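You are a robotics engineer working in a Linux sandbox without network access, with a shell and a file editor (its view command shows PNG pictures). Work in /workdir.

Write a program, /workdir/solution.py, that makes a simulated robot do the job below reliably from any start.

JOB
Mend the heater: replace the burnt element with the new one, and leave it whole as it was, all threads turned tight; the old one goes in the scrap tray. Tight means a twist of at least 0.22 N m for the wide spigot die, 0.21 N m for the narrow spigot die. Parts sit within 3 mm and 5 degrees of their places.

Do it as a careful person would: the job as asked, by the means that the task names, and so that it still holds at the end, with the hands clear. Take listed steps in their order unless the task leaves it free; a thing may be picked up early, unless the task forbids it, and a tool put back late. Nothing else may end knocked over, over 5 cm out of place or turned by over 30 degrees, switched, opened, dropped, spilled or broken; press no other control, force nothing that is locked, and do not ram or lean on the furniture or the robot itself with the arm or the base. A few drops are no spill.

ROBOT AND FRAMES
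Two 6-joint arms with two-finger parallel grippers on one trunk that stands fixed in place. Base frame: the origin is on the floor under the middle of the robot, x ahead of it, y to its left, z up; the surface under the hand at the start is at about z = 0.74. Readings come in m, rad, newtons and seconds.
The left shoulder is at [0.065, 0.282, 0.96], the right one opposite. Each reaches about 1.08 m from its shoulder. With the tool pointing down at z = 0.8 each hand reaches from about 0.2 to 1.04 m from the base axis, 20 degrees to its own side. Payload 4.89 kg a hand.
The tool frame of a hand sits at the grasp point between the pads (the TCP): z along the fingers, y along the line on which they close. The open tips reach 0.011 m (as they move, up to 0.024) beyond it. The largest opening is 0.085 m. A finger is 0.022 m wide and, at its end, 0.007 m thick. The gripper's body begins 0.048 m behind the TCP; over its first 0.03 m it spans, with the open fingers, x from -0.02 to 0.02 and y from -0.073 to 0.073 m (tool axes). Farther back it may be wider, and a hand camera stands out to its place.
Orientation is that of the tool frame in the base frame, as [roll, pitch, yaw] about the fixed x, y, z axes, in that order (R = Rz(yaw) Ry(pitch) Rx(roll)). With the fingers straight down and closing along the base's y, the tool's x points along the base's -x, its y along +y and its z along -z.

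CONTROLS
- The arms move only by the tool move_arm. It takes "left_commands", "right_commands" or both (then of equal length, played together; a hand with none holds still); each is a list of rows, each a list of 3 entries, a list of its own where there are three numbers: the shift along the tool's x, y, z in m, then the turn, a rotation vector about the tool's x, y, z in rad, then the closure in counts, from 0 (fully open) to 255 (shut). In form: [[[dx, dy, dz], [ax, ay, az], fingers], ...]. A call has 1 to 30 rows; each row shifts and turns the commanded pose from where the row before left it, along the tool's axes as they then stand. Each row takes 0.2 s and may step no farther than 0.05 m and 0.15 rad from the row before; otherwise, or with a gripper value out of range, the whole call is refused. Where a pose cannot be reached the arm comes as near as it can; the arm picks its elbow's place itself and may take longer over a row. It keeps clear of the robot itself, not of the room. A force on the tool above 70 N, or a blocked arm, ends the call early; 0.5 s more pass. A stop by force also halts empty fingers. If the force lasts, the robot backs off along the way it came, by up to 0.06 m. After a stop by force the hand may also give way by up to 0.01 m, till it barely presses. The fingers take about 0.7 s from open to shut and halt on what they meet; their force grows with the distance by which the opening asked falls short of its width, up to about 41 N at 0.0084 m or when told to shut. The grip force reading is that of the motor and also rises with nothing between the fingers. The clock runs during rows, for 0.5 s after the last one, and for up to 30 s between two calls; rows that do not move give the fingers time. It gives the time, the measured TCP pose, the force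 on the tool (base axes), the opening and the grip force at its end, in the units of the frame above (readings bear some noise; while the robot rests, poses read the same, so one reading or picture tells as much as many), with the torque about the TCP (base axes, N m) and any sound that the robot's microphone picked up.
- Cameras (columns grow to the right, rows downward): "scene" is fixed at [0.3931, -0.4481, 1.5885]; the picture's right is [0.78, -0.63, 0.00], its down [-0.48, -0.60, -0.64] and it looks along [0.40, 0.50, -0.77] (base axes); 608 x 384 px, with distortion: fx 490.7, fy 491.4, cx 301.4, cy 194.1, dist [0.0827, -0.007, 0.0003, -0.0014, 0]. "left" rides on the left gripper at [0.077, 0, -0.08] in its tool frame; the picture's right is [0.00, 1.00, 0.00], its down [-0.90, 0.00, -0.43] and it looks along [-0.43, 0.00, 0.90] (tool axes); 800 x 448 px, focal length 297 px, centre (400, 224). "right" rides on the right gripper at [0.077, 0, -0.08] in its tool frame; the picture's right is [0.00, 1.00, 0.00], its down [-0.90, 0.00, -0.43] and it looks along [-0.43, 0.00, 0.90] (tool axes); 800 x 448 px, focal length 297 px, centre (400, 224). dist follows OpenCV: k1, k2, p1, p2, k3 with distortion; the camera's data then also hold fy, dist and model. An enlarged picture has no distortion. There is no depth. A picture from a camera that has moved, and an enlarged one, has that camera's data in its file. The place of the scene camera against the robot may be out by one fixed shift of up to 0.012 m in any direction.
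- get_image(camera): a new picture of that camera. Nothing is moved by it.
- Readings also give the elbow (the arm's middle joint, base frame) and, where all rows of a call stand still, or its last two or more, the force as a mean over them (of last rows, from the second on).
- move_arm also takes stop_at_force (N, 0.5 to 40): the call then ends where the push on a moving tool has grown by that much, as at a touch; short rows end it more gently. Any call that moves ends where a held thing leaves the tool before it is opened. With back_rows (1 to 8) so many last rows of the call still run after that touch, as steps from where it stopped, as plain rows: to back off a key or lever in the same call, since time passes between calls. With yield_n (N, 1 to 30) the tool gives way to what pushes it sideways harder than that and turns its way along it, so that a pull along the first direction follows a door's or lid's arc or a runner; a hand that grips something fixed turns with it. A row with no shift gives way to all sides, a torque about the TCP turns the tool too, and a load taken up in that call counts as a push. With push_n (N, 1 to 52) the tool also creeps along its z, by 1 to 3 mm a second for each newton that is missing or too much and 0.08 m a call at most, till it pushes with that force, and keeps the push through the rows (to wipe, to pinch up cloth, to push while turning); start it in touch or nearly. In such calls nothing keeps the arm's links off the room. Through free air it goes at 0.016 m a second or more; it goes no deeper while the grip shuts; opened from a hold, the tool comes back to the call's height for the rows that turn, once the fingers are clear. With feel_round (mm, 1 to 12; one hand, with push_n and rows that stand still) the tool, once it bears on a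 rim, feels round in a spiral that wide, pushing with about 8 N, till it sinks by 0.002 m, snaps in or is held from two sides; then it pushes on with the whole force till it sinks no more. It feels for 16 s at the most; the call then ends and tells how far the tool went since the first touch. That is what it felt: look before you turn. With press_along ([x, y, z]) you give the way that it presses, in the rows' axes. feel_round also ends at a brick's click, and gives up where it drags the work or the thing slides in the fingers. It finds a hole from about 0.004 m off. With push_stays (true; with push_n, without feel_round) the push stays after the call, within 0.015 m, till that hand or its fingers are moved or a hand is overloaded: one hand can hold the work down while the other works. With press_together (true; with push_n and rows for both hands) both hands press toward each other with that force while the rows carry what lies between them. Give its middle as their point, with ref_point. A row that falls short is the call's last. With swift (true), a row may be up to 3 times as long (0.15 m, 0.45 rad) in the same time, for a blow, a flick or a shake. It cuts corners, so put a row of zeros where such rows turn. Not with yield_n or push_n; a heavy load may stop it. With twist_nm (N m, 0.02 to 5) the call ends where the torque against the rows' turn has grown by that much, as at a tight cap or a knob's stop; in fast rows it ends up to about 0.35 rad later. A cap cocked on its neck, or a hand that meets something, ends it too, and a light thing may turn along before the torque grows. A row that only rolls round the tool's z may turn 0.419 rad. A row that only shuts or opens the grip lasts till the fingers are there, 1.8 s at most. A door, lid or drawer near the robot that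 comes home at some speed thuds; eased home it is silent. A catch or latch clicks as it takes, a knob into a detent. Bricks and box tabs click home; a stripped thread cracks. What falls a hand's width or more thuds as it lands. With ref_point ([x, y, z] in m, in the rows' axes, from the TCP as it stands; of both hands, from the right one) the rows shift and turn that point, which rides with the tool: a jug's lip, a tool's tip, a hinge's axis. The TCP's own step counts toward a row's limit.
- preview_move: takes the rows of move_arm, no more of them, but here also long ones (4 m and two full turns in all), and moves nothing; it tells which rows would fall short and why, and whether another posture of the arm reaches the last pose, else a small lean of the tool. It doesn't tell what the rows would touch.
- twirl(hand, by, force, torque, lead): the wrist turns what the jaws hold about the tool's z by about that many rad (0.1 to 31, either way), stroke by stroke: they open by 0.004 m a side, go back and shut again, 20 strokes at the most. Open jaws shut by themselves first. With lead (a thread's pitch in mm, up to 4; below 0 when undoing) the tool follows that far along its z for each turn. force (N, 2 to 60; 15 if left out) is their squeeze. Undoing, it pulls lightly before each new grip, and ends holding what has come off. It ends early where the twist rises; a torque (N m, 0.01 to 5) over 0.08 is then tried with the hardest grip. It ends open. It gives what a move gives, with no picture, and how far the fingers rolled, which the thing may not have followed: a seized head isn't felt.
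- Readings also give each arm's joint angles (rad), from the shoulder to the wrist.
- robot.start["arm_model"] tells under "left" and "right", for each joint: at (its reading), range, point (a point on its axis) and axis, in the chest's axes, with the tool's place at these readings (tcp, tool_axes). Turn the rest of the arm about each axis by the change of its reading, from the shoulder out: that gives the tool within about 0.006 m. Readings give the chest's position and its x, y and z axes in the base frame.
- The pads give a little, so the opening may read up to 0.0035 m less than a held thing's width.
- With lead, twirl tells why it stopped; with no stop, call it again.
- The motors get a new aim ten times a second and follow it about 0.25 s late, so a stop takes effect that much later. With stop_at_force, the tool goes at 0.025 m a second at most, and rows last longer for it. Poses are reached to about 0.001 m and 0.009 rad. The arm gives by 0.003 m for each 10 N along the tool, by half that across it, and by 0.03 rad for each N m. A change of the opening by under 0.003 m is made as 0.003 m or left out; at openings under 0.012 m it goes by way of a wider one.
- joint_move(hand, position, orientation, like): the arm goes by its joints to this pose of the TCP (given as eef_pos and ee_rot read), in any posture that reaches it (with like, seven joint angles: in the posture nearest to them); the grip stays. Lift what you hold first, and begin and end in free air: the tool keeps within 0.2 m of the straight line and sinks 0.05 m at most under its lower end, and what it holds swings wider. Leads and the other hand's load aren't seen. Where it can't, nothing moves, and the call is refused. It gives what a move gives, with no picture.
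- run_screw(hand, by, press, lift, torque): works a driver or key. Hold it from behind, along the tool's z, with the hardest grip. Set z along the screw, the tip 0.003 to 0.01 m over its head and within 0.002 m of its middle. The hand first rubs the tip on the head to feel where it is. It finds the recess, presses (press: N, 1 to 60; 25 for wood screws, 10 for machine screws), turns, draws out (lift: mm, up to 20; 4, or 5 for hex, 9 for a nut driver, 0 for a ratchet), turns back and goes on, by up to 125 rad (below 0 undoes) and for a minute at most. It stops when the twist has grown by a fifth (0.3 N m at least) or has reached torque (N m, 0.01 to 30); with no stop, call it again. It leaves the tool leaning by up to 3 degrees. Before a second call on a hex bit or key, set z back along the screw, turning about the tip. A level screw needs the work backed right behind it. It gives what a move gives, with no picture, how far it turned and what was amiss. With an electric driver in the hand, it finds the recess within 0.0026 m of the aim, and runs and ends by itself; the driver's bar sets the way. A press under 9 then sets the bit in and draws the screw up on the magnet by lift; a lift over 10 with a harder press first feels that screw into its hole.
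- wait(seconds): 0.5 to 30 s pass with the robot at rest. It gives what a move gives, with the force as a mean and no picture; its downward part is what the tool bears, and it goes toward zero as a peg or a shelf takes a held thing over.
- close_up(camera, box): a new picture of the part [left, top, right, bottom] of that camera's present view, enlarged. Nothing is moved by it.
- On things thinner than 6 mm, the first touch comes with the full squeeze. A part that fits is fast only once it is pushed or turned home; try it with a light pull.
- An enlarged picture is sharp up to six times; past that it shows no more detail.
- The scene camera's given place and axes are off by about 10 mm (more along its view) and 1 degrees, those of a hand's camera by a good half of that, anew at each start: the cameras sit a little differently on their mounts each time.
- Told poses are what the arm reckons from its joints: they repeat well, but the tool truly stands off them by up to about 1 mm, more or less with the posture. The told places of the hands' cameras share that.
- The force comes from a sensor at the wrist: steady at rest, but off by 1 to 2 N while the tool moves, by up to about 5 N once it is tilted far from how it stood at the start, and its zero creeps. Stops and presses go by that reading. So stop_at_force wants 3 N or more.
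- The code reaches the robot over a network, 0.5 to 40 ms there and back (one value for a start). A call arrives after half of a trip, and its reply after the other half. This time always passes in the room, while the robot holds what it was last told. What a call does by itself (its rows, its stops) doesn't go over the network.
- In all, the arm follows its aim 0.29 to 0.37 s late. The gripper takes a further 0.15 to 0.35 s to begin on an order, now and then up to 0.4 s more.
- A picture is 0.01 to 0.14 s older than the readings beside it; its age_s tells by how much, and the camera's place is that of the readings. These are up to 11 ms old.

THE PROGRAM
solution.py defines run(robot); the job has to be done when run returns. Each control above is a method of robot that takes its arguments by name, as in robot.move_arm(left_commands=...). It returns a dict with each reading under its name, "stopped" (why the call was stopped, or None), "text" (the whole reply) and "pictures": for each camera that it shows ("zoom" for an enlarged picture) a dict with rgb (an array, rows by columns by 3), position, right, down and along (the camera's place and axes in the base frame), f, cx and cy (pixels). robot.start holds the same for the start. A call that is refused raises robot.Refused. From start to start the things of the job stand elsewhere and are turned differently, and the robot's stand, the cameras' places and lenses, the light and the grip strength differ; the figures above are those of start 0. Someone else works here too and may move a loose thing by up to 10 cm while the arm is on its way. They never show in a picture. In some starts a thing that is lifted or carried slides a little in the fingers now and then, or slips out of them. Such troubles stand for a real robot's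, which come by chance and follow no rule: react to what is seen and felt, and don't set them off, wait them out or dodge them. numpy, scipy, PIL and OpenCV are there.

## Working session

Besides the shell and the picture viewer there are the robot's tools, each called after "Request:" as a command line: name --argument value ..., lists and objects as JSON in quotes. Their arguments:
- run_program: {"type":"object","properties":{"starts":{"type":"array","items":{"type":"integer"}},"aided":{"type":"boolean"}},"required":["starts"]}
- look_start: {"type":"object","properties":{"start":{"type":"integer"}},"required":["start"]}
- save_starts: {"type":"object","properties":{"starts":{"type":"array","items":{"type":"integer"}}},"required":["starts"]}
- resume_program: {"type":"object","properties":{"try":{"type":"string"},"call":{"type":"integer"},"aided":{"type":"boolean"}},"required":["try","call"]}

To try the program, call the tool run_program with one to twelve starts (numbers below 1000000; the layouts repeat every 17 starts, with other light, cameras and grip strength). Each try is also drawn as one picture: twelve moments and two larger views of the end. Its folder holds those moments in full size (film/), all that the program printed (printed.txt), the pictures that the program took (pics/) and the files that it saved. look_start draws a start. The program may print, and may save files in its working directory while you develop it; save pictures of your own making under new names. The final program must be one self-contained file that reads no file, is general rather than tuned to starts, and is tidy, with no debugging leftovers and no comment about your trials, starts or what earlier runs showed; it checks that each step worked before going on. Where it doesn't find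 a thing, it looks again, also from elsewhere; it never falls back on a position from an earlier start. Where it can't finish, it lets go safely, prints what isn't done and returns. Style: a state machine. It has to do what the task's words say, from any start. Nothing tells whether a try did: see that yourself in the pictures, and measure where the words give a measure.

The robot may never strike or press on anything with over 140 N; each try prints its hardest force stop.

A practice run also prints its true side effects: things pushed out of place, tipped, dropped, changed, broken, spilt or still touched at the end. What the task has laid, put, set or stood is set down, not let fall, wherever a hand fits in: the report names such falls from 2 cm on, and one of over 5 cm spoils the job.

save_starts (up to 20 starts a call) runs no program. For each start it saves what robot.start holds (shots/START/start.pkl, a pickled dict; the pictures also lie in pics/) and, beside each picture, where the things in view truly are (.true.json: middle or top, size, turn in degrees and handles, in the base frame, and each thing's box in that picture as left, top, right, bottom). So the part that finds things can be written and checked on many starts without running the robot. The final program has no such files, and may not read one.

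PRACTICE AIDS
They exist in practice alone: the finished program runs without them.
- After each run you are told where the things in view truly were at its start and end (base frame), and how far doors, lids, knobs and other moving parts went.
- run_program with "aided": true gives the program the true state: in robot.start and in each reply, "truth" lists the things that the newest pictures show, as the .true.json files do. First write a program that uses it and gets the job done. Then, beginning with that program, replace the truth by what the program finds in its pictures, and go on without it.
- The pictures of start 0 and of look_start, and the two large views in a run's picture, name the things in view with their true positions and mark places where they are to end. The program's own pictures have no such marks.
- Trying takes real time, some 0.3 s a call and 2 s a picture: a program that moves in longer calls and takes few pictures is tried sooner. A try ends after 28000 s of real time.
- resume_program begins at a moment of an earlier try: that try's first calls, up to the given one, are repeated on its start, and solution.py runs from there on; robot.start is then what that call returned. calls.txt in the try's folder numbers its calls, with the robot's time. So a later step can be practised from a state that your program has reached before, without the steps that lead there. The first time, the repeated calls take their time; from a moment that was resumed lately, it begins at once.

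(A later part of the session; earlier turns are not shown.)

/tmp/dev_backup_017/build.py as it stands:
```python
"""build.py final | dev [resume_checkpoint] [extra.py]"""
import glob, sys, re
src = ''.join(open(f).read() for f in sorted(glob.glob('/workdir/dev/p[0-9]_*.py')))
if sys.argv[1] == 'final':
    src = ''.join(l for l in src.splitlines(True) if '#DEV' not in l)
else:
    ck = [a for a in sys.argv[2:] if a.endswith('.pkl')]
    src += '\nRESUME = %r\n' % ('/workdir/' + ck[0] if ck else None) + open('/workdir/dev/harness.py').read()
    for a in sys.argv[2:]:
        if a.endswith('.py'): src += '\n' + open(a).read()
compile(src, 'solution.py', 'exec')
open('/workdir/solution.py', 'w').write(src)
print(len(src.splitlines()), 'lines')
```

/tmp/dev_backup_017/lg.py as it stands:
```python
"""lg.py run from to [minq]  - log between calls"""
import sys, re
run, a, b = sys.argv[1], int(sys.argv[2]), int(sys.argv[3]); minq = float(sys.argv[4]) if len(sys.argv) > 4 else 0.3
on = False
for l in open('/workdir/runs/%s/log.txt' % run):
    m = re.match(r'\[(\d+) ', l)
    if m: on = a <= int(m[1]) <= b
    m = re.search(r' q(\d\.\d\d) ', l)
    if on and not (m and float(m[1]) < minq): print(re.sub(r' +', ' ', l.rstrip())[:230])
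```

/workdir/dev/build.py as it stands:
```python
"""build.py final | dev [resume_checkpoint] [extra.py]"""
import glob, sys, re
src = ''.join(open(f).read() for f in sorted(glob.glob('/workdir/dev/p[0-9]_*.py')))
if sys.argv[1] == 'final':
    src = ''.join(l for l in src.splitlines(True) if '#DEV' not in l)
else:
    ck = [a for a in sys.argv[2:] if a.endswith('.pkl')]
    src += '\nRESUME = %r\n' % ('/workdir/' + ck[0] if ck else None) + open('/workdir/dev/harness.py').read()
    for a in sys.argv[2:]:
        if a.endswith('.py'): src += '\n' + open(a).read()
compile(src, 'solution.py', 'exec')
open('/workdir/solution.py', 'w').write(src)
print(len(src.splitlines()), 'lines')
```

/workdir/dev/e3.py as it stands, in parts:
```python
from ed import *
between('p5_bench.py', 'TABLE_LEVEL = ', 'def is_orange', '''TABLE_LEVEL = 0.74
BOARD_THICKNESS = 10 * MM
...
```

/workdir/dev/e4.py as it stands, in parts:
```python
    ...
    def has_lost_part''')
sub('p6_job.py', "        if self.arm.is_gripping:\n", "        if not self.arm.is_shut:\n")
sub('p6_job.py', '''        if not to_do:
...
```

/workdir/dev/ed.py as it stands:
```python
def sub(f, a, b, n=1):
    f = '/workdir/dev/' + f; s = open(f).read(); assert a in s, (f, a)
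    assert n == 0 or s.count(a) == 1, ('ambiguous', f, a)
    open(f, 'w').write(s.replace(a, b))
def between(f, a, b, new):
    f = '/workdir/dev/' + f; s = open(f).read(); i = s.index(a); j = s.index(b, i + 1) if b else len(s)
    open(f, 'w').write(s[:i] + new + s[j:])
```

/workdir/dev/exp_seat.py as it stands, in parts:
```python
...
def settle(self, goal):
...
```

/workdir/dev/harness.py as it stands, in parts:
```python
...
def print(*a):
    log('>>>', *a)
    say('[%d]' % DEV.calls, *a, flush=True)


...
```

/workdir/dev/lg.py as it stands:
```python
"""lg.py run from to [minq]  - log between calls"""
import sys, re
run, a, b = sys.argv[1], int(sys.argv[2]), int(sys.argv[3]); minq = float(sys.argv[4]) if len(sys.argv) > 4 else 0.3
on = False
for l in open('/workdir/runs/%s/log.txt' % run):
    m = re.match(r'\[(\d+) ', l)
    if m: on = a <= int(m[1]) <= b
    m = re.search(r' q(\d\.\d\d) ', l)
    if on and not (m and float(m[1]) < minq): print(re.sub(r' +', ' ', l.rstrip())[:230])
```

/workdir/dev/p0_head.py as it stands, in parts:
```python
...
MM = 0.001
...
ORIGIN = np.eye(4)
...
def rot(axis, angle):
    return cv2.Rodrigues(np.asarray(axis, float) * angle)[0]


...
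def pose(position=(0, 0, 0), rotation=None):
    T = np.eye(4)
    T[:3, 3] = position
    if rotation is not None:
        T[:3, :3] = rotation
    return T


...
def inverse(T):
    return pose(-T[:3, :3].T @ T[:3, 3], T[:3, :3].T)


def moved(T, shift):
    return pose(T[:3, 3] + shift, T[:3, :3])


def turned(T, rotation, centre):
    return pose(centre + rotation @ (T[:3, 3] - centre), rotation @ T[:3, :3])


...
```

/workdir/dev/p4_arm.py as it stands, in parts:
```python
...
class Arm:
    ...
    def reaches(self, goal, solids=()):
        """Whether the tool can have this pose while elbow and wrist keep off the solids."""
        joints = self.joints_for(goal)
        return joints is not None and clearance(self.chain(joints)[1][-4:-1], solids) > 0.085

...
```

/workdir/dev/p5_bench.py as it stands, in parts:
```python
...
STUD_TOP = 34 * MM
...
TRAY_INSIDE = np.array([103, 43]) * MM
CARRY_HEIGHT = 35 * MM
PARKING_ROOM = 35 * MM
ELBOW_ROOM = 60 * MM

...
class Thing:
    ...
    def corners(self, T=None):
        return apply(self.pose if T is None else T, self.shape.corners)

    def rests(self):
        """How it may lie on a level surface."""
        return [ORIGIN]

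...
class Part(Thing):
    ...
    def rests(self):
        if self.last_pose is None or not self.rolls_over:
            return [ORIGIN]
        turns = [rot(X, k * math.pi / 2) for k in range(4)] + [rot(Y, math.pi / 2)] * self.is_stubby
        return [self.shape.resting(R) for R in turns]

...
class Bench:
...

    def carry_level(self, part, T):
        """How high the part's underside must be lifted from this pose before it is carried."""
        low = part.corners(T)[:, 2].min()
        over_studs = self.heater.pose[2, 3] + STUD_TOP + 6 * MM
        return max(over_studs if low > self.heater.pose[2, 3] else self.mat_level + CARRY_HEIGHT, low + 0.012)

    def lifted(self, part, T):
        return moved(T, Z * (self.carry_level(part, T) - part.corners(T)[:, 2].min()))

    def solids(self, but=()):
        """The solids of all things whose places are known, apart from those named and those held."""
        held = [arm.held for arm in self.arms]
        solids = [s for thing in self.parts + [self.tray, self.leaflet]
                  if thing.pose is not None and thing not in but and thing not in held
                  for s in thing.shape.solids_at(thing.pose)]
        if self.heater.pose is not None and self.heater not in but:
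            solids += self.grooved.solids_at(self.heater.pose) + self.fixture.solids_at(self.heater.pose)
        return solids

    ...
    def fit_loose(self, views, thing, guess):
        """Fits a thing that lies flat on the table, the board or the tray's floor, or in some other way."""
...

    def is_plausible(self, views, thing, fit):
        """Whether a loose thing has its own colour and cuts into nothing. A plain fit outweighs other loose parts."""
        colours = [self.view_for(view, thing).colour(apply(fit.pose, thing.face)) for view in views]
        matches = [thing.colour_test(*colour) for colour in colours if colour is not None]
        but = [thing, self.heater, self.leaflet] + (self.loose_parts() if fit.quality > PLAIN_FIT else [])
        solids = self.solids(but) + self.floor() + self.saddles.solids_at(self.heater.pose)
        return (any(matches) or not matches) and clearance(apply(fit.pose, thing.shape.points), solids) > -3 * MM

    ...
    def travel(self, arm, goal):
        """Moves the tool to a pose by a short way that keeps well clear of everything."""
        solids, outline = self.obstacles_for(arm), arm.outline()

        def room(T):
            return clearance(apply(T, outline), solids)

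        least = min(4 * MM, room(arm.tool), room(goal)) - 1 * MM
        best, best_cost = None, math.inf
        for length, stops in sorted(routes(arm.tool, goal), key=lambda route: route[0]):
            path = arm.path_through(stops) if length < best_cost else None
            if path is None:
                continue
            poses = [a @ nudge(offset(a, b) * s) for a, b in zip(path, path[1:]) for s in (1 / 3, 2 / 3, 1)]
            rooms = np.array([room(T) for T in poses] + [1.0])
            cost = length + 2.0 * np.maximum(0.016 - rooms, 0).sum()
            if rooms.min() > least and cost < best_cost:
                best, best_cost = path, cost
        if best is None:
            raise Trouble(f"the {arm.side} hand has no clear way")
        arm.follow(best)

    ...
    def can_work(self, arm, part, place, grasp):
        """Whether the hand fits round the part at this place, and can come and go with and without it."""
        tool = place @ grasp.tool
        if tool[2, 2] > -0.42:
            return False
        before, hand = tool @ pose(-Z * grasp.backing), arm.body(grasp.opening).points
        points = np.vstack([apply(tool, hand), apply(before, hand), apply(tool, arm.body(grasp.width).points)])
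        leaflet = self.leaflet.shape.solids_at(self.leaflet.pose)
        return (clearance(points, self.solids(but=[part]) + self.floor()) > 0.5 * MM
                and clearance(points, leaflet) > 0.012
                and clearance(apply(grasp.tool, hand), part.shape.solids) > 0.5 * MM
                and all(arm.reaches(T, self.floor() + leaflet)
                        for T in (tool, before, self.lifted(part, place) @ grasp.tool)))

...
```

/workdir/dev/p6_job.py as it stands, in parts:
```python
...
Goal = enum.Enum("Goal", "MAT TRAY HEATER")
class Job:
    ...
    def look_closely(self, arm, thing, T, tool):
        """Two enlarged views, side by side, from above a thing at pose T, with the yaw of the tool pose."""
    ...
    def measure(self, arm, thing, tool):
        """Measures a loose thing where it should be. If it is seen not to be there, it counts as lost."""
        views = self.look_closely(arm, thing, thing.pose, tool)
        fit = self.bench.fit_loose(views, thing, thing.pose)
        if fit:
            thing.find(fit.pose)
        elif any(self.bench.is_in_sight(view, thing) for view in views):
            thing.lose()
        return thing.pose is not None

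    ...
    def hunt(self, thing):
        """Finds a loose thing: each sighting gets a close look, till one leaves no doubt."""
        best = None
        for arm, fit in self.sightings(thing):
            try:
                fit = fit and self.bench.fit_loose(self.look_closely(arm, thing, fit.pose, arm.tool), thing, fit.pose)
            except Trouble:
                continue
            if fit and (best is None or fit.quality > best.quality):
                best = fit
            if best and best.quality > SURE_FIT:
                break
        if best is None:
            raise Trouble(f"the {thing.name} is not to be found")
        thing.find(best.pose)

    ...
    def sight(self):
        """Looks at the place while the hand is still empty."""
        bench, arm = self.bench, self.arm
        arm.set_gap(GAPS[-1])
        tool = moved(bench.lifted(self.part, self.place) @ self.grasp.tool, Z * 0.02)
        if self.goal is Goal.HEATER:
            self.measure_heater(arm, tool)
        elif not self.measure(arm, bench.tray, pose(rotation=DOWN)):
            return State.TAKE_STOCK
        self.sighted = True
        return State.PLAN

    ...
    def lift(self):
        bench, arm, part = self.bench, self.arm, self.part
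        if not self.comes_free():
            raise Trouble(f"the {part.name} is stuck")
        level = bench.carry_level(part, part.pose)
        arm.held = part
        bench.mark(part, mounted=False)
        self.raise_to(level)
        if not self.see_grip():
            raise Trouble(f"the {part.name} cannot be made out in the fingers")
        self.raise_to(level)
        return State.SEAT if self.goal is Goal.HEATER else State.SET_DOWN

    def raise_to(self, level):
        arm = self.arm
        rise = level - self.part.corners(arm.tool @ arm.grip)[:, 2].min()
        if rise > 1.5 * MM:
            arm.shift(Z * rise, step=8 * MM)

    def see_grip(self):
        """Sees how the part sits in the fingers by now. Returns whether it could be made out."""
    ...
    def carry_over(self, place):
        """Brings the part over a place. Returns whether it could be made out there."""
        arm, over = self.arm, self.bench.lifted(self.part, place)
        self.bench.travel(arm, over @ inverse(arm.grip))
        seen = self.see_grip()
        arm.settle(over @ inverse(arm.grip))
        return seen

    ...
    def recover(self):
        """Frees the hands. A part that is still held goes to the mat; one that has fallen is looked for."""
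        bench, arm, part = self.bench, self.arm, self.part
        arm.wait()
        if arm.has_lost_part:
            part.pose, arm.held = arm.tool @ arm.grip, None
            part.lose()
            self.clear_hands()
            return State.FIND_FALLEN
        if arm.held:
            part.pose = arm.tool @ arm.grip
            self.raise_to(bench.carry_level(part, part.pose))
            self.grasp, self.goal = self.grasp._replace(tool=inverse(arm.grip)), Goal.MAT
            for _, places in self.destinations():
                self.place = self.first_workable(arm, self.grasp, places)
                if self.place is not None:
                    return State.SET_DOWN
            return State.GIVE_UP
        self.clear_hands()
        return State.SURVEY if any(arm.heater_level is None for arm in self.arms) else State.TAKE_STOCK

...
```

```bash
cd /workdir/dev; python3 - <<'E'
from ed import *
sub('p5_bench.py', 'CARRY_HEIGHT = 35 * MM\n', 'CARRY_HEIGHT = 35 * MM\nROOMS_OVER_STUDS = np.array([20, 15, 10, 6]) * MM\n')
between('p5_bench.py', '    def carry_level(', '    def solids(', '''    def carry_level(self, arm, part, T, hand):
        """How high the part's underside is carried over pose T, with the hand at the given pose on the part.

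        A part may slide in the fingers at any time, so it gets as much room over the studs as the reach allows.
        """
        low, base = part.corners(T)[:, 2].min(), self.heater.pose[2, 3]
        levels = base + STUD_TOP + ROOMS_OVER_STUDS if low > base else [self.mat_level + CARRY_HEIGHT]
        levels = np.maximum(levels, low + 0.012)
        return next((z for z in levels[:-1] if arm.reaches(moved(T, Z * (z - low + 4 * MM)) @ hand)), levels[-1])

    def carrying(self, arm, part, T, hand):
        """The tool's pose that carries the part over pose T."""
        return moved(T, Z * (self.carry_level(arm, part, T, hand) - part.corners(T)[:, 2].min())) @ hand

''')
sub('p5_bench.py', 'self.lifted(part, place) @ grasp.tool)))', 'self.carrying(arm, part, place, grasp.tool))))')
sub('p5_bench.py', 'cost = length + 2.0 * np.maximum(0.016 - rooms, 0).sum()', 'cost = length + (8.0 if arm.held else 2.0) * np.maximum(0.016 - rooms, 0).sum()')
sub('p5_bench.py', '''    def is_plausible(self''', '''    def fit_either_way_up(self, views, thing, guess):
        """Fits a loose thing to close views, which can tell whether it lies the other way up than it seemed."""
        guesses = [guess]
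        if len(thing.rests()) > 1:
            guesses.append(guess @ turned(ORIGIN, rot(X, math.pi), Z * thing.size[2] / 2))
        fits = [self.fit_loose(views, thing, T) for T in guesses]
        return max(filter(None, fits), key=lambda fit: fit.quality + 0.02 * fit.pose[2, 2], default=None)

    def is_plausible(self''')
sub('p6_job.py', 'fit = self.bench.fit_loose(views, thing, thing.pose)', 'fit = self.bench.fit_either_way_up(views, thing, thing.pose)')
sub('p6_job.py', '''            try:
                fit = fit and self.bench.fit_loose(self.look_closely(arm, thing, fit.pose, arm.tool), thing, fit.pose)
            except Trouble:
                continue
''', '''            try:
                views = fit and self.look_closely(arm, thing, fit.pose, arm.tool)
            except Trouble:
                continue
            fit = fit and self.bench.fit_either_way_up(views, thing, fit.pose)
''')
sub('p6_job.py', 'tool = moved(bench.lifted(self.part, self.place) @ self.grasp.tool, Z * 0.02)', 'tool = moved(bench.carrying(arm, self.part, self.place, self.grasp.tool), Z * 0.015)')
sub('p6_job.py', 'level = bench.carry_level(part, part.pose)', 'level = bench.carry_level(arm, part, part.pose, self.grasp.tool)')
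sub('p6_job.py', '''        arm, over = self.arm, self.bench.lifted(self.part, place)
        self.bench.travel(arm, over @ inverse(arm.grip))
        seen = self.see_grip()
        arm.settle(over @ inverse(arm.grip))
''', '''        bench, arm = self.bench, self.arm
        bench.travel(arm, bench.carrying(arm, self.part, place, inverse(arm.grip)))
        seen = self.see_grip()
        arm.settle(bench.carrying(arm, self.part, place, inverse(arm.grip)))
''')
sub('p6_job.py', '''            self.raise_to(bench.carry_level(part, part.pose))
            self.grasp, self.goal = self.grasp._replace(tool=inverse(arm.grip)), Goal.MAT
''', '''            self.grasp, self.goal = self.grasp._replace(tool=inverse(arm.grip)), Goal.MAT
            self.raise_to(bench.carry_level(arm, part, part.pose, self.grasp.tool))
''')
E
grep -n "lifted\|carry_level" *.py | grep -v "^p[56]"; awk 'length>120 && !/#DEV/' p*.py; python3 t4.py 12 14 | cut -c1-110
```

```text
e3.py:173:    def carry_level(self, part, T):
e3.py:174:        """How high the part's underside must be lifted from this pose before it is carried."""
e3.py:179:    def lifted(self, part, T):
e3.py:180:        return moved(T, Z * (self.carry_level(part, T) - part.corners(T)[:, 2].min()))
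e3.py:311:                        for T in (tool, before, self.lifted(part, place) @ grasp.tool)))
start 12 (884.0 40.0 780.0 | 0.0 0.0 90.0) init 0.3
   narrow die MAT left lean 0 yaw 90 cost 0.0 (809.0 175.0 750.0 | 0.0 0.0 0.0) 1.4s
   wide die MAT left lean 0 yaw 90 cost 0.0 (779.0 85.0 750.0 | 0.0 0.0 0.0) 1.0s
   heat shield MAT right lean 0 yaw 0 cost 0 (779.0 -35.0 750.0 | 0.0 0.0 90.0) 0.8s
   flat plate MAT left lean 0 yaw 180 cost 0.0 (779.0 280.0 750.0 | 0.0 0.0 90.0) 0.7s
   burnt element TRAY right lean 0 yaw 180 cost 0 (799.0 -129.1 754.0 | 0.0 0.0 -90.0) 0.0s
   new element HEATER right lean 0 yaw 180 cost 0 (884.0 -28.0 786.0 | 0.0 0.0 90.0) 0.0s
   flat plate HEATER left lean 0 yaw 180 cost 0.0 (884.0 40.0 794.0 | 0.0 0.0 90.0) 0.0s
   heat shield HEATER right lean 0 yaw 0 cost 0 (884.0 -27.8 787.2 | 0.0 0.0 90.0) 0.0s
   wide die HEATER left lean 0 yaw 0 cost 0.0 (884.0 40.0 804.0 | 0.0 0.0 0.0) 0.0s
   narrow die HEATER left lean 0 yaw 0 cost 0.0 (884.0 106.0 804.0 | 0.0 0.0 0.0) 0.0s
start 14 (734.0 40.0 780.0 | 0.0 0.0 90.0) init 0.2
   narrow die MAT left lean 0 yaw 90 cost 0.0 (719.0 205.0 750.0 | 0.0 0.0 0.0) 0.8s
   wide die MAT left lean 0 yaw 90 cost 0.0 (629.0 220.0 750.0 | 0.0 0.0 0.0) 0.8s
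   heat shield MAT right lean 0 yaw 0 cost 0 (689.0 -140.0 750.0 | 0.0 0.0 90.0) 0.8s
   flat plate MAT left lean 0 yaw 180 cost 0.0 (839.0 85.0 750.0 | 0.0 0.0 90.0) 0.7s
   burnt element TRAY right lean 0 yaw 180 cost 0 (649.3 -15.2 754.0 | 0.0 0.0 98.0) 0.0s
   new element HEATER right lean 0 yaw 180 cost 0 (734.0 -28.0 786.0 | 0.0 0.0 90.0) 0.0s
   flat plate HEATER left lean 0 yaw 180 cost 0.0 (734.0 40.0 794.0 | 0.0 0.0 90.0) 0.0s
   heat shield HEATER right lean 0 yaw 0 cost 0 (734.0 -27.8 787.2 | 0.0 0.0 90.0) 0.0s
   wide die HEATER left lean 0 yaw 0 cost 0.0 (734.0 40.0 804.0 | 0.0 0.0 0.0) 0.0s
   narrow die HEATER left lean 0 yaw 0 cost 0.0 (734.0 106.0 804.0 | 0.0 0.0 0.0) 0.0s
```

```bash
cd /workdir; python3 dev/lg.py 035_start303 58 140 0.3 | head -70; ls runs/035_start303/ck | sort -n | tr '\n' ' '
```

```text
[70 t146 r275] CHOOSE None None right
[70 t146 r276] PLAN narrow die MAT right
[70 t146 r276] AIM narrow die MAT left
 fit p26 heater IN_FIXTURE q0.72 s0.74 (733.9 40.3 780.1 | 0.0 0.0 90.0) d=[ 0.2 0.1 -0. 0. 0. 0.4] col=[203 169 114]
[74 t155 r284] TAKE narrow die MAT left
[83 t167 r296] UNSCREW narrow die MAT left
>>> UNSCREW: the narrow die does not turn
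[84 t168 r300] RECOVER narrow die MAT left
[87 t173 r307] TAKE_STOCK narrow die MAT left
[87 t173 r307] CHOOSE narrow die MAT left
[87 t173 r307] PLAN narrow die MAT left
[87 t173 r308] AIM narrow die MAT left
 truth flat plate half [0.734, 0.063, 0.799] -89.0 0 [0.794, 0.804]
 truth perforated heat shield [0.736, -0.028, 0.799] -89.0 0 [0.787, 0.81]
 truth wide spigot die [0.735, 0.04, 0.819] -91.0 0 [0.804, 0.834]
 truth narrow spigot die [0.733, 0.106, 0.819] -170.0 0 [0.804, 0.834]
 truth burnt element [0.735, 0.047, 0.796] -89.0 0 [0.784, 0.808]
 truth grooved plate half [0.735, 0.041, 0.797] -89.0 0 [0.78, 0.814]
 fit p27 heater IN_FIXTURE q0.74 s0.74 (734.6 40.2 780.1 | -0.0 -0.0 91.0) d=[-0.1 -0.7 -0. -0. -0. 18.1] col=[207 173 119]
[90 t178 r314] TAKE narrow die MAT left
[99 t189 r324] UNSCREW narrow die MAT left
>>> UNSCREW: the narrow die does not turn
[100 t191 r328] RECOVER narrow die MAT left
[103 t195 r334] TAKE_STOCK narrow die MAT left
[103 t195 r335] CHOOSE narrow die MAT left
[103 t195 r335] PLAN narrow die MAT left
[103 t195 r336] AIM narrow die MAT left
 fit p28 heater IN_FIXTURE q0.71 s1.00 (734.5 40.4 780.1 | -0.0 -0.0 90.8) d=[ 0.2 0.1 -0. -0. -0. -3.6] col=[196 155 77]
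[107 t205 r345] TAKE narrow die MAT left
[116 t217 r356] UNSCREW narrow die MAT left
>>> UNSCREW: the narrow die does not turn
[117 t220 r363] RECOVER narrow die MAT left
[120 t224 r370] TAKE_STOCK narrow die MAT left
[120 t224 r370] CHOOSE narrow die MAT left
[120 t224 r370] PLAN narrow die MAT left
[120 t224 r371] AIM narrow die MAT left
 truth burnt element [0.734, 0.047, 0.796] -89.0 0 [0.784, 0.808]
 fit p29 heater IN_FIXTURE q0.70 s1.00 (734.5 40.1 780.1 | -0.0 0.0 90.8) d=[-0.3 -0.1 0. -0. 0. 0.4] col=[171 135 66]
[124 t235 r380] TAKE narrow die MAT left
[133 t246 r389] UNSCREW narrow die MAT left
>>> UNSCREW: the narrow die does not turn
[134 t249 r397] RECOVER narrow die MAT left
[137 t253 r405] TAKE_STOCK narrow die MAT left
[137 t253 r405] CHOOSE narrow die MAT left
[137 t253 r405] PLAN narrow die MAT left
[137 t253 r406] AIM narrow die MAT right
 truth burnt element [0.735, 0.047, 0.796] -89.0 0 [0.784, 0.808]
 fit p30 heater IN_FIXTURE q0.81 s0.65 (734.8 40.1 779.6 | -0.0 0.0 91.1) d=[ 0. -0.2 -0. -0. 0. 3.9] col=[198 161 112]
0_SURVEY.pkl 4_CALIBRATE.pkl 44_FIND_LEAFLET.pkl 46_TAKE_STOCK.pkl 70_AIM.pkl 70_CHOOSE.pkl 70_PLAN.pkl 74_TAKE.pkl 83_UNSCREW.pkl 84_RECOVER.pkl 87_AIM.pkl 87_CHOOSE.pkl 87_PLAN.pkl 87_TAKE_STOCK.pkl 90_TAKE.pkl 99_UNSCREW.pkl 100_RECOVER.pkl 103_AIM.pkl 103_CHOOSE.pkl 103_PLAN.pkl 103_TAKE_STOCK.pkl 107_TAKE.pkl 116_UNSCREW.pkl 117_RECOVER.pkl 120_AIM.pkl 120_CHOOSE.pkl 120_PLAN.pkl 120_TAKE_STOCK.pkl 124_TAKE.pkl 133_UNSCREW.pkl 134_RECOVER.pkl 137_AIM.pkl 137_CHOOSE.pkl 137_PLAN.pkl 137_TAKE_STOCK.pkl 141_TAKE.pkl 150_UNSCREW.pkl 151_RECOVER.pkl 
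```

```bash
cd /workdir; python3 dev/build.py dev; python3 -c "print([(s,s%17) for s in range(400,424)])"
```

```text
2254 lines
[(400, 9), (401, 10), (402, 11), (403, 12), (404, 13), (405, 14), (406, 15), (407, 16), (408, 0), (409, 1), (410, 2), (411, 3), (412, 4), (413, 5), (414, 6), (415, 7), (416, 8), (417, 9), (418, 10), (419, 11), (420, 12), (421, 13), (422, 14), (423, 15)]
```

Request:
run_program --starts '[400,401,402,403,404,405,406,407,408,409,410,411]'

```text
start 400: the program ran to its end; ended at 1089 s after 640 calls; force stops 0; side effects: none; picture: runs/036_start400/film.png
truly, at the start (base frame, m): element middle [0.856, -0.203, 0.76], turned -17.0 degrees; flat plate half middle [0.784, 0.063, 0.799], turned -90.0 degrees; perforated heat shield middle [0.784, -0.028, 0.799], turned -90.0 degrees; wide spigot die middle [0.784, 0.04, 0.819], turned -90.0 degrees; narrow spigot die middle [0.784, 0.106, 0.819], turned -90.0 degrees; scrap top [0.699, -0.203, 0.754], turned -90.0 degrees; scrap tray middle [0.699, -0.203, 0.762], turned -90.0 degrees; grooved plate half middle [0.784, 0.041, 0.797], turned -90.0 degrees; rework kit board middle [0.794, 0.042, 0.765], turned -90.0 degrees
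truly, at the end (base frame, m): element middle [0.784, 0.048, 0.796], turned -90.0 degrees; flat plate half middle [0.784, 0.063, 0.799], turned -91.0 degrees; perforated heat shield middle [0.783, -0.028, 0.799], turned -91.0 degrees; wide spigot die middle [0.784, 0.04, 0.819], turned 154.0 degrees; narrow spigot die middle [0.785, 0.106, 0.819], turned 157.0 degrees; burnt element middle [0.7, -0.202, 0.764], turned -90.0 degrees; scrap top [0.699, -0.203, 0.754], turned -90.0 degrees; scrap tray middle [0.699, -0.203, 0.762], turned -90.0 degrees
[248] LIFT: the flat plate cannot be made out in the fingers
[355] LIFT: the new element cannot be made out in the fingers
[640] The heater is mended.
[640] done: calls 640 sim 1089.1 real 1896

start 401: the program ran to its end; ended at 951 s after 581 calls; force stops 0; side effects: none; picture: runs/036_start401/film.png
truly, at the start (base frame, m): element middle [0.994, -0.244, 0.757], turned 159.0 degrees; flat plate half middle [0.784, 0.063, 0.799], turned -90.0 degrees; perforated heat shield middle [0.784, -0.028, 0.799], turned -90.0 degrees; wide spigot die middle [0.784, 0.04, 0.819], turned -90.0 degrees; narrow spigot die middle [0.784, 0.106, 0.819], turned -90.0 degrees; scrap top [0.699, -0.203, 0.754], turned -90.0 degrees; grooved plate half middle [0.784, 0.041, 0.797], turned -90.0 degrees; rework kit board middle [0.794, 0.042, 0.765], turned -90.0 degrees; scrap tray middle [0.699, -0.203, 0.762], turned -90.0 degrees
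truly, at the end (base frame, m): element middle [0.784, 0.048, 0.796], turned -91.0 degrees; flat plate half middle [0.783, 0.063, 0.799], turned -91.0 degrees; perforated heat shield middle [0.782, -0.028, 0.799], turned -90.0 degrees; wide spigot die middle [0.784, 0.04, 0.819], turned 155.0 degrees; narrow spigot die middle [0.785, 0.106, 0.819], turned 139.0 degrees; burnt element middle [0.701, -0.202, 0.764], turned -90.0 degrees; scrap top [0.699, -0.203, 0.754], turned -90.0 degrees; scrap tray middle [0.699, -0.203, 0.762], turned -90.0 degrees
[581] The heater is mended.
[581] done: calls 581 sim 950.6 real 1566

start 402: the program ran to its end; ended at 391 s after 200 calls; force stops 0; side effects: rw narrow is still touched; picture: runs/036_start402/film.png
truly, at the start (base frame, m): element middle [0.791, -0.267, 0.76], turned -47.0 degrees; flat plate half middle [0.734, 0.013, 0.799], turned -90.0 degrees; perforated heat shield middle [0.734, -0.078, 0.799], turned -90.0 degrees; wide spigot die middle [0.734, -0.01, 0.819], turned -90.0 degrees; narrow spigot die middle [0.734, 0.056, 0.819], turned -90.0 degrees; scrap top [0.649, -0.253, 0.754], turned -90.0 degrees; scrap tray middle [0.649, -0.253, 0.762], turned -90.0 degrees; grooved plate half middle [0.734, -0.009, 0.797], turned -90.0 degrees; rework kit board middle [0.744, -0.008, 0.765], turned -90.0 degrees
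truly, at the end (base frame, m): element middle [0.791, -0.267, 0.76], turned -47.0 degrees; flat plate half middle [0.734, 0.013, 0.799], turned -89.0 degrees; perforated heat shield middle [0.736, -0.078, 0.799], turned -89.0 degrees; wide spigot die middle [0.735, -0.01, 0.819], turned -89.0 degrees; narrow spigot die middle [0.733, 0.056, 0.824], turned -133.0 degrees; burnt element middle [0.734, -0.003, 0.796], turned -89.0 degrees; scrap top [0.649, -0.253, 0.754], turned -90.0 degrees; grooved plate half middle [0.735, -0.009, 0.797], turned -89.0 degrees; rework kit board middle [0.744, -0.008, 0.765], turned -90.0 degrees; rework kit leaflet middle [1.017, -0.004, 0.873], turned -90.0 degrees; scrap tray middle [0.649, -0.253, 0.762], turned -90.0 degrees
[110] LIFT: the narrow die has slipped out of the fingers
solution.py:1195: UserWarning: Gimbal lock detected. Setting third angle to zero since it is not possible to uniquely determine all angles.
  note_fit(views, thing, guess, spread, fit)  #DEV
[136] UNSCREW: the narrow die does not turn
[152] UNSCREW: the narrow die does not turn
[168] UNSCREW: the narrow die does not turn
[184] UNSCREW: the narrow die does not turn
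[200] UNSCREW: the narrow die does not turn
[200] done: calls 200 sim 390.6 real 661

start 403: the program ran to its end; ended at 917 s after 584 calls; force stops 0; side effects: none; picture: runs/036_start403/film.png
truly, at the start (base frame, m): element middle [0.91, -0.18, 0.76], turned -77.0 degrees; flat plate half middle [0.884, 0.063, 0.799], turned -90.0 degrees; perforated heat shield middle [0.884, -0.028, 0.799], turned -90.0 degrees; wide spigot die middle [0.884, 0.04, 0.819], turned -90.0 degrees; narrow spigot die middle [0.884, 0.106, 0.819], turned -90.0 degrees; scrap top [0.799, -0.203, 0.754], turned -90.0 degrees; scrap tray middle [0.799, -0.203, 0.762], turned -90.0 degrees; grooved plate half middle [0.884, 0.041, 0.797], turned -90.0 degrees
truly, at the end (base frame, m): element middle [0.884, 0.048, 0.796], turned -91.0 degrees; flat plate half middle [0.884, 0.064, 0.799], turned -91.0 degrees; perforated heat shield middle [0.882, -0.028, 0.799], turned -90.0 degrees; wide spigot die middle [0.884, 0.04, 0.819], turned 156.0 degrees; narrow spigot die middle [0.885, 0.106, 0.819], turned 155.0 degrees; burnt element middle [0.8, -0.202, 0.764], turned -90.0 degrees; scrap top [0.799, -0.203, 0.754], turned -90.0 degrees; scrap tray middle [0.799, -0.203, 0.762], turned -90.0 degrees
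[584] The heater is mended.
[584] done: calls 584 sim 917.4 real 1478

start 404: the program ran to its end; ended at 906 s after 575 calls; force stops 0; side effects: none; picture: runs/036_start404/film.png
truly, at the start (base frame, m): element middle [0.775, -0.259, 0.76], turned -95.0 degrees; flat plate half middle [0.684, -0.037, 0.799], turned -90.0 degrees; perforated heat shield middle [0.684, -0.128, 0.799], turned -90.0 degrees; wide spigot die middle [0.684, -0.06, 0.819], turned -90.0 degrees; narrow spigot die middle [0.684, 0.006, 0.819], turned -90.0 degrees; burnt element middle [0.684, -0.052, 0.796], turned -90.0 degrees; scrap top [0.599, -0.303, 0.754], turned -90.0 degrees; scrap tray middle [0.599, -0.303, 0.762], turned -90.0 degrees; grooved plate half middle [0.684, -0.059, 0.797], turned -90.0 degrees; rework kit board middle [0.694, -0.058, 0.765], turned -90.0 degrees
truly, at the end (base frame, m): element middle [0.684, -0.052, 0.796], turned -91.0 degrees; flat plate half middle [0.684, -0.036, 0.799], turned -91.0 degrees; perforated heat shield middle [0.683, -0.128, 0.799], turned -91.0 degrees; wide spigot die middle [0.684, -0.06, 0.819], turned 156.0 degrees; narrow spigot die middle [0.685, 0.006, 0.819], turned 160.0 degrees; burnt element middle [0.6, -0.302, 0.764], turned -90.0 degrees; scrap top [0.599, -0.303, 0.754], turned -90.0 degrees; scrap tray middle [0.599, -0.303, 0.762], turned -90.0 degrees; bolt tub middle [0.674, 0.644, 0.755], turned -90.0 degrees; grooved plate half middle [0.684, -0.059, 0.797], turned -91.0 degrees
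[242] SET_DOWN: the flat plate has slipped out of the fingers
[575] The heater is mended.
[575] done: calls 575 sim 906.3 real 1460

start 405: the program ran to its end; ended at 1039 s after 634 calls; force stops 0; side effects: none; picture: runs/036_start405/film.png
truly, at the start (base frame, m): element middle [0.908, -0.249, 0.76], turned 164.0 degrees; flat plate half middle [0.734, 0.063, 0.799], turned -90.0 degrees; perforated heat shield middle [0.734, -0.028, 0.799], turned -90.0 degrees; wide spigot die middle [0.734, 0.04, 0.819], turned -90.0 degrees; narrow spigot die middle [0.734, 0.106, 0.819], turned -90.0 degrees; scrap top [0.639, 0.058, 0.754], turned 98.0 degrees; scrap tray middle [0.639, 0.058, 0.762], turned 98.0 degrees; grooved plate half middle [0.734, 0.041, 0.797], turned -90.0 degrees; rework kit board middle [0.744, 0.042, 0.765], turned -90.0 degrees
truly, at the end (base frame, m): element middle [0.734, 0.048, 0.796], turned -91.0 degrees; flat plate half middle [0.734, 0.063, 0.799], turned -91.0 degrees; perforated heat shield middle [0.733, -0.028, 0.799], turned -91.0 degrees; wide spigot die middle [0.734, 0.04, 0.819], turned 155.0 degrees; narrow spigot die middle [0.735, 0.106, 0.819], turned 157.0 degrees; burnt element middle [0.64, 0.059, 0.764], turned -81.0 degrees; scrap top [0.639, 0.058, 0.754], turned 98.0 degrees; scrap tray middle [0.639, 0.058, 0.762], turned 98.0 degrees
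[225] SET_DOWN: the right hand was stopped on its way
[358] LIFT: the flat plate has slipped out of the fingers
[461] TAKE: the wide die is not before the fingers
[634] The heater is mended.
[634] done: calls 634 sim 1039.2 real 1642

start 406: the program ran to its end; ended at 908 s after 580 calls; force stops 0; side effects: none; picture: runs/036_start406/film.png
truly, at the start (base frame, m): element middle [0.701, -0.263, 0.76], turned 78.0 degrees; flat plate half middle [0.634, 0.013, 0.799], turned -90.0 degrees; perforated heat shield middle [0.634, -0.078, 0.799], turned -90.0 degrees; wide spigot die middle [0.634, -0.01, 0.819], turned -90.0 degrees; narrow spigot die middle [0.634, 0.056, 0.819], turned -90.0 degrees; burnt element middle [0.634, -0.003, 0.796], turned -90.0 degrees; scrap top [0.549, -0.253, 0.754], turned -90.0 degrees; scrap tray middle [0.549, -0.253, 0.762], turned -90.0 degrees; grooved plate half middle [0.634, -0.009, 0.797], turned -90.0 degrees; rework kit board middle [0.644, -0.008, 0.765], turned -90.0 degrees
truly, at the end (base frame, m): element middle [0.634, -0.003, 0.796], turned -91.0 degrees; flat plate half middle [0.634, 0.012, 0.799], turned -91.0 degrees; perforated heat shield middle [0.632, -0.078, 0.799], turned -90.0 degrees; wide spigot die middle [0.633, -0.01, 0.819], turned 157.0 degrees; narrow spigot die middle [0.635, 0.056, 0.819], turned 156.0 degrees; burnt element middle [0.55, -0.253, 0.764], turned -90.0 degrees; scrap top [0.549, -0.253, 0.754], turned -90.0 degrees; scrap tray middle [0.549, -0.253, 0.762], turned -90.0 degrees; grooved plate half middle [0.633, -0.009, 0.797], turned -91.0 degrees; bolt tub middle [0.624, 0.694, 0.755], turned -90.0 degrees
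[580] The heater is mended.
[580] done: calls 580 sim 907.6 real 1453

start 407: the program ran to its end; ended at 984 s after 579 calls; force stops 0; side effects: none; picture: runs/036_start407/film.png
truly, at the start (base frame, m): element middle [0.727, -0.271, 0.76], turned -110.0 degrees; flat plate half middle [0.684, -0.037, 0.799], turned -90.0 degrees; perforated heat shield middle [0.684, -0.128, 0.799], turned -90.0 degrees; wide spigot die middle [0.684, -0.06, 0.819], turned -90.0 degrees; narrow spigot die middle [0.684, 0.006, 0.819], turned -90.0 degrees; scrap top [0.599, -0.303, 0.754], turned -90.0 degrees; scrap tray middle [0.599, -0.303, 0.762], turned -90.0 degrees; grooved plate half middle [0.684, -0.059, 0.797], turned -90.0 degrees; rework kit board middle [0.694, -0.058, 0.765], turned -90.0 degrees
truly, at the end (base frame, m): element middle [0.684, -0.053, 0.796], turned -91.0 degrees; flat plate half middle [0.684, -0.036, 0.799], turned -91.0 degrees; perforated heat shield middle [0.683, -0.127, 0.799], turned -91.0 degrees; wide spigot die middle [0.684, -0.059, 0.819], turned 156.0 degrees; narrow spigot die middle [0.685, 0.007, 0.819], turned 156.0 degrees; burnt element middle [0.6, -0.302, 0.764], turned -90.0 degrees; scrap top [0.599, -0.303, 0.754], turned -90.0 degrees; scrap tray middle [0.599, -0.303, 0.762], turned -90.0 degrees; grooved plate half middle [0.684, -0.058, 0.797], turned -91.0 degrees; bolt tub middle [0.674, 0.644, 0.755], turned -90.0 degrees; rework kit board middle [0.694, -0.058, 0.765], turned -90.0 degrees
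[579] The heater is mended.
[579] done: calls 579 sim 984.2 real 1590

start 408: the program ran to its end; ended at 2639 s after 778 calls; force stops 0; side effects: none; picture: runs/036_start408/film.png
truly, at the start (base frame, m): element middle [0.848, -0.273, 0.76], turned 107.0 degrees; flat plate half middle [0.784, 0.063, 0.799], turned -90.0 degrees; perforated heat shield middle [0.784, -0.028, 0.799], turned -90.0 degrees; wide spigot die middle [0.784, 0.04, 0.819], turned -90.0 degrees; narrow spigot die middle [0.784, 0.106, 0.819], turned -90.0 degrees; scrap top [0.699, -0.203, 0.754], turned -90.0 degrees; grooved plate half middle [0.784, 0.041, 0.797], turned -90.0 degrees; scrap tray middle [0.699, -0.203, 0.762], turned -90.0 degrees; rework kit board middle [0.794, 0.042, 0.765], turned -90.0 degrees
truly, at the end (base frame, m): element middle [0.784, 0.048, 0.796], turned -90.0 degrees; flat plate half middle [0.784, 0.064, 0.799], turned -89.0 degrees; perforated heat shield middle [0.777, -0.036, 0.802], turned -86.0 degrees; wide spigot die middle [0.679, 0.085, 0.765], turned 160.0 degrees; narrow spigot die middle [0.709, 0.175, 0.765], turned 163.0 degrees; burnt element middle [0.701, -0.203, 0.764], turned -90.0 degrees; scrap top [0.699, -0.203, 0.754], turned -90.0 degrees; grooved plate half middle [0.784, 0.041, 0.797], turned -90.0 degrees; rework kit board middle [0.794, 0.042, 0.765], turned -90.0 degrees; rework kit leaflet middle [1.083, 0.067, 0.873], turned -89.0 degrees; scrap tray middle [0.699, -0.203, 0.762], turned -90.0 degrees
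[322] SEAT: the new element has slipped out of the fingers
[343] TAKE: the new element is not before the fingers
[446] SEAT: the right hand was stopped on its way
solution.py:1195: UserWarning: Gimbal lock detected. Setting third angle to zero since it is not possible to uniquely determine all angles.
  note_fit(views, thing, guess, spread, fit)  #DEV
[514] FIND_FALLEN: the heat shield is not to be found
[583] TAKE_STOCK: the heat shield is not to be found
[648] TAKE_STOCK: the heat shield is not to be found
[713] TAKE_STOCK: the heat shield is not to be found
[778] TAKE_STOCK: the heat shield is not to be found
[778] done: calls 778 sim 2639.1 real 4950

start 409: the program ran to its end; ended at 1016 s after 638 calls; force stops 0; side effects: none; picture: runs/036_start409/film.png
truly, at the start (base frame, m): element middle [0.747, -0.241, 0.76], turned 87.0 degrees; flat plate half middle [0.684, 0.063, 0.799], turned -90.0 degrees; perforated heat shield middle [0.684, -0.028, 0.799], turned -90.0 degrees; wide spigot die middle [0.684, 0.04, 0.819], turned -90.0 degrees; narrow spigot die middle [0.684, 0.106, 0.819], turned -90.0 degrees; burnt element middle [0.684, 0.047, 0.796], turned -90.0 degrees; scrap top [0.599, -0.203, 0.754], turned -90.0 degrees; grooved plate half middle [0.684, 0.041, 0.797], turned -90.0 degrees; rework kit board middle [0.694, 0.042, 0.765], turned -90.0 degrees; scrap tray middle [0.599, -0.203, 0.762], turned -90.0 degrees; rework kit leaflet middle [0.977, 0.079, 0.873], turned -90.0 degrees
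truly, at the end (base frame, m): element middle [0.684, 0.048, 0.796], turned -91.0 degrees; flat plate half middle [0.684, 0.064, 0.799], turned -91.0 degrees; perforated heat shield middle [0.683, -0.028, 0.798], turned -90.0 degrees; wide spigot die middle [0.684, 0.04, 0.819], turned 157.0 degrees; narrow spigot die middle [0.685, 0.106, 0.819], turned 160.0 degrees; burnt element middle [0.599, -0.202, 0.764], turned -90.0 degrees; scrap top [0.599, -0.203, 0.754], turned -90.0 degrees; scrap tray middle [0.599, -0.203, 0.762], turned -90.0 degrees; grooved plate half middle [0.684, 0.041, 0.797], turned -91.0 degrees
[377] TAKE: the heat shield is not before the fingers
[421] SIGHT: the heater does not look as it should
[424] SIGHT: the heater does not look as it should
[427] SIGHT: the heater does not look as it should
[638] The heater is mended.
[638] done: calls 638 sim 1015.5 real 1637

start 410: the program ran to its end; ended at 986 s after 612 calls; force stops 0; side effects: none; picture: runs/036_start410/film.png
truly, at the start (base frame, m): element middle [0.84, -0.266, 0.757], turned 126.0 degrees; flat plate half middle [0.634, 0.063, 0.799], turned -90.0 degrees; perforated heat shield middle [0.634, -0.028, 0.799], turned -90.0 degrees; wide spigot die middle [0.634, 0.04, 0.819], turned -90.0 degrees; narrow spigot die middle [0.634, 0.106, 0.819], turned -90.0 degrees; burnt element middle [0.634, 0.047, 0.796], turned -90.0 degrees; scrap top [0.549, -0.203, 0.754], turned -90.0 degrees; scrap tray middle [0.549, -0.203, 0.762], turned -90.0 degrees; grooved plate half middle [0.634, 0.041, 0.797], turned -90.0 degrees; rework kit board middle [0.644, 0.042, 0.765], turned -90.0 degrees; rework kit leaflet middle [0.925, 0.044, 0.873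], turned -88.0 degrees
truly, at the end (base frame, m): element middle [0.634, 0.047, 0.796], turned -91.0 degrees; flat plate half middle [0.633, 0.064, 0.799], turned -91.0 degrees; perforated heat shield middle [0.632, -0.028, 0.799], turned -90.0 degrees; wide spigot die middle [0.633, 0.04, 0.819], turned 159.0 degrees; narrow spigot die middle [0.635, 0.106, 0.819], turned 156.0 degrees; burnt element middle [0.55, -0.203, 0.764], turned -90.0 degrees; scrap top [0.549, -0.203, 0.754], turned -90.0 degrees; scrap tray middle [0.549, -0.203, 0.762], turned -90.0 degrees; grooved plate half middle [0.634, 0.041, 0.797], turned -91.0 degrees; rework kit board middle [0.644, 0.042, 0.765], turned -90.0 degrees
[306] TAKE: the new element is not before the fingers
[612] The heater is mended.
[612] done: calls 612 sim 985.7 real 1620

start 411: the program ran to its end; ended at 900 s after 586 calls; force stops 0; side effects: none; picture: runs/036_start411/film.png
truly, at the start (base frame, m): element middle [0.794, -0.267, 0.76], turned 70.0 degrees; flat plate half middle [0.684, 0.063, 0.799], turned -90.0 degrees; perforated heat shield middle [0.684, -0.028, 0.799], turned -90.0 degrees; wide spigot die middle [0.684, 0.04, 0.819], turned -90.0 degrees; narrow spigot die middle [0.684, 0.106, 0.819], turned -90.0 degrees; burnt element middle [0.684, 0.048, 0.796], turned -90.0 degrees; scrap top [0.599, -0.203, 0.754], turned -90.0 degrees; scrap tray middle [0.599, -0.203, 0.762], turned -90.0 degrees; grooved plate half middle [0.684, 0.041, 0.797], turned -90.0 degrees; rework kit board middle [0.694, 0.042, 0.765], turned -90.0 degrees
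truly, at the end (base frame, m): element middle [0.684, 0.048, 0.796], turned -91.0 degrees; flat plate half middle [0.684, 0.065, 0.799], turned -91.0 degrees; perforated heat shield middle [0.683, -0.027, 0.799], turned -91.0 degrees; wide spigot die middle [0.684, 0.041, 0.819], turned 156.0 degrees; narrow spigot die middle [0.685, 0.107, 0.819], turned 156.0 degrees; burnt element middle [0.6, -0.202, 0.764], turned -90.0 degrees; scrap top [0.599, -0.203, 0.754], turned -90.0 degrees; scrap tray middle [0.599, -0.203, 0.762], turned -90.0 degrees; grooved plate half middle [0.684, 0.042, 0.797], turned -91.0 degrees
[586] The heater is mended.
[586] done: calls 586 sim 900.5 real 1466
```

```bash
cd /workdir; python3 dev/lg.py 036_start402 75 152 0.42 | cut -c1-170 | head -90
```

```text
[108 t209 r403] LIFT narrow die MAT left
 free? 0.9
 !! call 110 stopped in row 2 (left hand): the held thing left the tool; the commanded pose is now the measured one
>>> LIFT: the narrow die has slipped out of the fingers
[110 t212 r406] RECOVER narrow die MAT left
[112 t214 r408] FIND_FALLEN narrow die MAT left
 fit p21 narrow die LEVEL q0.53 s0.24 (749.2 58.9 765.9 | 90.0 0.0 83.2) d=[ 0.2 -0. -3.1 0. 1.5 -0. ] col=[84 84 79]
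 fit p21 narrow die ASKEW q0.53 s0.24 (749.8 58.9 764.7 | 90.4 0.1 83.2) d=[ 0.3 -1.2 -2.4 7.2 2.4 -1.4] col=[84 84 79]
 fit p21,22,23 narrow die ASKEW q0.65 s1.00 (734.6 56.7 809.1 | -0.0 -0.7 27.7) d=[ -9.8 -0. -2.9 -0.8 301.8 0.3] col=[80 81 76]
 fit p21,22,23 narrow die ASKEW q0.65 s1.00 (734.5 56.6 809.1 | -0.3 -0.2 54.0) d=[-1. 1.3 -0.9 -5.3 -3.1 0. ] col=[81 81 77]
 fit p21,22,23 narrow die ASKEW q0.63 s1.00 (734.6 56.3 809.1 | -0.1 1.0 138.5) d=[ 9.5 1. -3. -1.7 -296.7 0. ] col=[82 81 77]
 fit p21,22,23 narrow die ASKEW q0.63 s1.00 (734.2 56.9 809.1 | 0.7 -0.6 69.1) d=[ -0.9 -8.3 -3.4 -301.8 -11. 0.3] col=[82 82 77]
 fit p21,22,23 narrow die ASKEW q0.42 s1.00 (739.2 55.8 810.3 | -4.9 -10.0 12.2) d=[ -4.7 6.6 -3.4 221.1 143.5 0.1] col=[82 82 77]
 fit p21,22,23 narrow die ASKEW q0.64 s1.00 (734.7 56.2 809.3 | -1.0 1.3 99.7) d=[ 8.1 8.8 -2.6 286.9 -296.7 -0.1] col=[81 81 77]
 fit p21,22,23 narrow die ASKEW q0.42 s1.00 (727.6 56.1 812.0 | 13.2 11.5 53.5) d=[ 5.2 -2.4 -2.7 -75.9 -118.4 -0.5] col=[82 84 79]
 fit p21,22,23 narrow die ASKEW q0.64 s1.00 (734.3 56.6 809.1 | 0.0 0.1 13.9) d=[ 4.8 -0.6 5.9 0.1 -312.5 0.1] col=[82 81 77]
 fit p21,22,23 narrow die ASKEW q0.65 s1.00 (734.3 56.6 809.1 | 0.1 -0.1 96.9) d=[ -0.3 -4.9 6. -312.2 -2.6 0.2] col=[81 81 77]
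 fit p21,22,23 narrow die ASKEW q0.64 s1.00 (734.7 56.4 809.0 | -1.0 0.1 69.2) d=[ -1.4 5.9 6.2 297.1 2.5 0.1] col=[81 81 77]
 fit p21,22,23 narrow die ASKEW q0.64 s1.00 (734.7 56.5 809.0 | -0.2 -0.8 13.8) d=[ -7.9 1.2 6.9 -4.4 299.9 0. ] col=[82 81 77]
 fit p21,22,23 narrow die ASKEW q0.65 s1.00 (734.2 56.8 809.1 | -0.5 -0.3 179.9) d=[ -4.8 -0.2 5.9 -8.7 308.4 0.3] col=[82 82 78]
 fit p21,22,23 narrow die ASKEW q0.64 s1.00 (734.7 56.5 809.0 | 0.2 0.9 180.0) d=[ 8.1 -1.9 6.9 3.3 -298.5 0.1] col=[82 81 77]
 fit p21,22,23 narrow die ASKEW q0.65 s1.00 (734.5 56.6 809.0 | 0.0 -0.4 -0.0) d=[-1.6 -0. 9. 0.7 -6.5 0. ] col=[82 81 77]
 fit p21,22,23 narrow die ASKEW q0.43 s1.00 (735.1 56.6 810.6 | -7.1 0.0 102.8) d=[ -0.8 10.3 9. 503.6 0.8 -0.7] col=[78 80 76]
 fit p21,22,23 narrow die ASKEW q0.42 s1.00 (739.4 57.4 809.8 | -5.4 -10.2 32.8) d=[ -8.9 3. 7.3 176.7 460.4 0.5] col=[79 80 76]
 fit p24,25 narrow die ASKEW q0.66 s1.00 (734.4 56.6 809.3 | -0.1 0.0 54.0) d=[-0. 0.1 0.2 3.9 3.6 0. ] col=[65 65 60]
[123 t266 r519] TAKE_STOCK narrow die MAT left
[123 t266 r519] CHOOSE narrow die MAT left
[123 t266 r519] PLAN narrow die MAT left
[123 t266 r521] AIM narrow die MAT left
 fit p26 heater IN_FIXTURE q0.68 s1.00 (734.7 -9.5 780.0 | 0.0 0.0 90.2) d=[ 0.2 -0.5 0. 0. 0. 0. ] col=[187 150 73]
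[126 t273 r527] TAKE narrow die MAT left
[135 t285 r535] UNSCREW narrow die MAT left
>>> UNSCREW: the narrow die does not turn
[136 t287 r540] RECOVER narrow die MAT left
[139 t291 r546] TAKE_STOCK narrow die MAT left
[139 t291 r546] CHOOSE narrow die MAT left
[139 t291 r546] PLAN narrow die MAT left
[139 t291 r548] AIM narrow die MAT left
 fit p27 heater IN_FIXTURE q0.68 s1.00 (734.6 -9.8 780.0 | 0.0 0.0 91.1) d=[-0.3 0. -0. 0. 0. 15. ] col=[194 156 75]
[142 t300 r557] TAKE narrow die MAT left
[151 t311 r566] UNSCREW narrow die MAT left
>>> UNSCREW: the narrow die does not turn
[152 t313 r571] RECOVER narrow die MAT left
```

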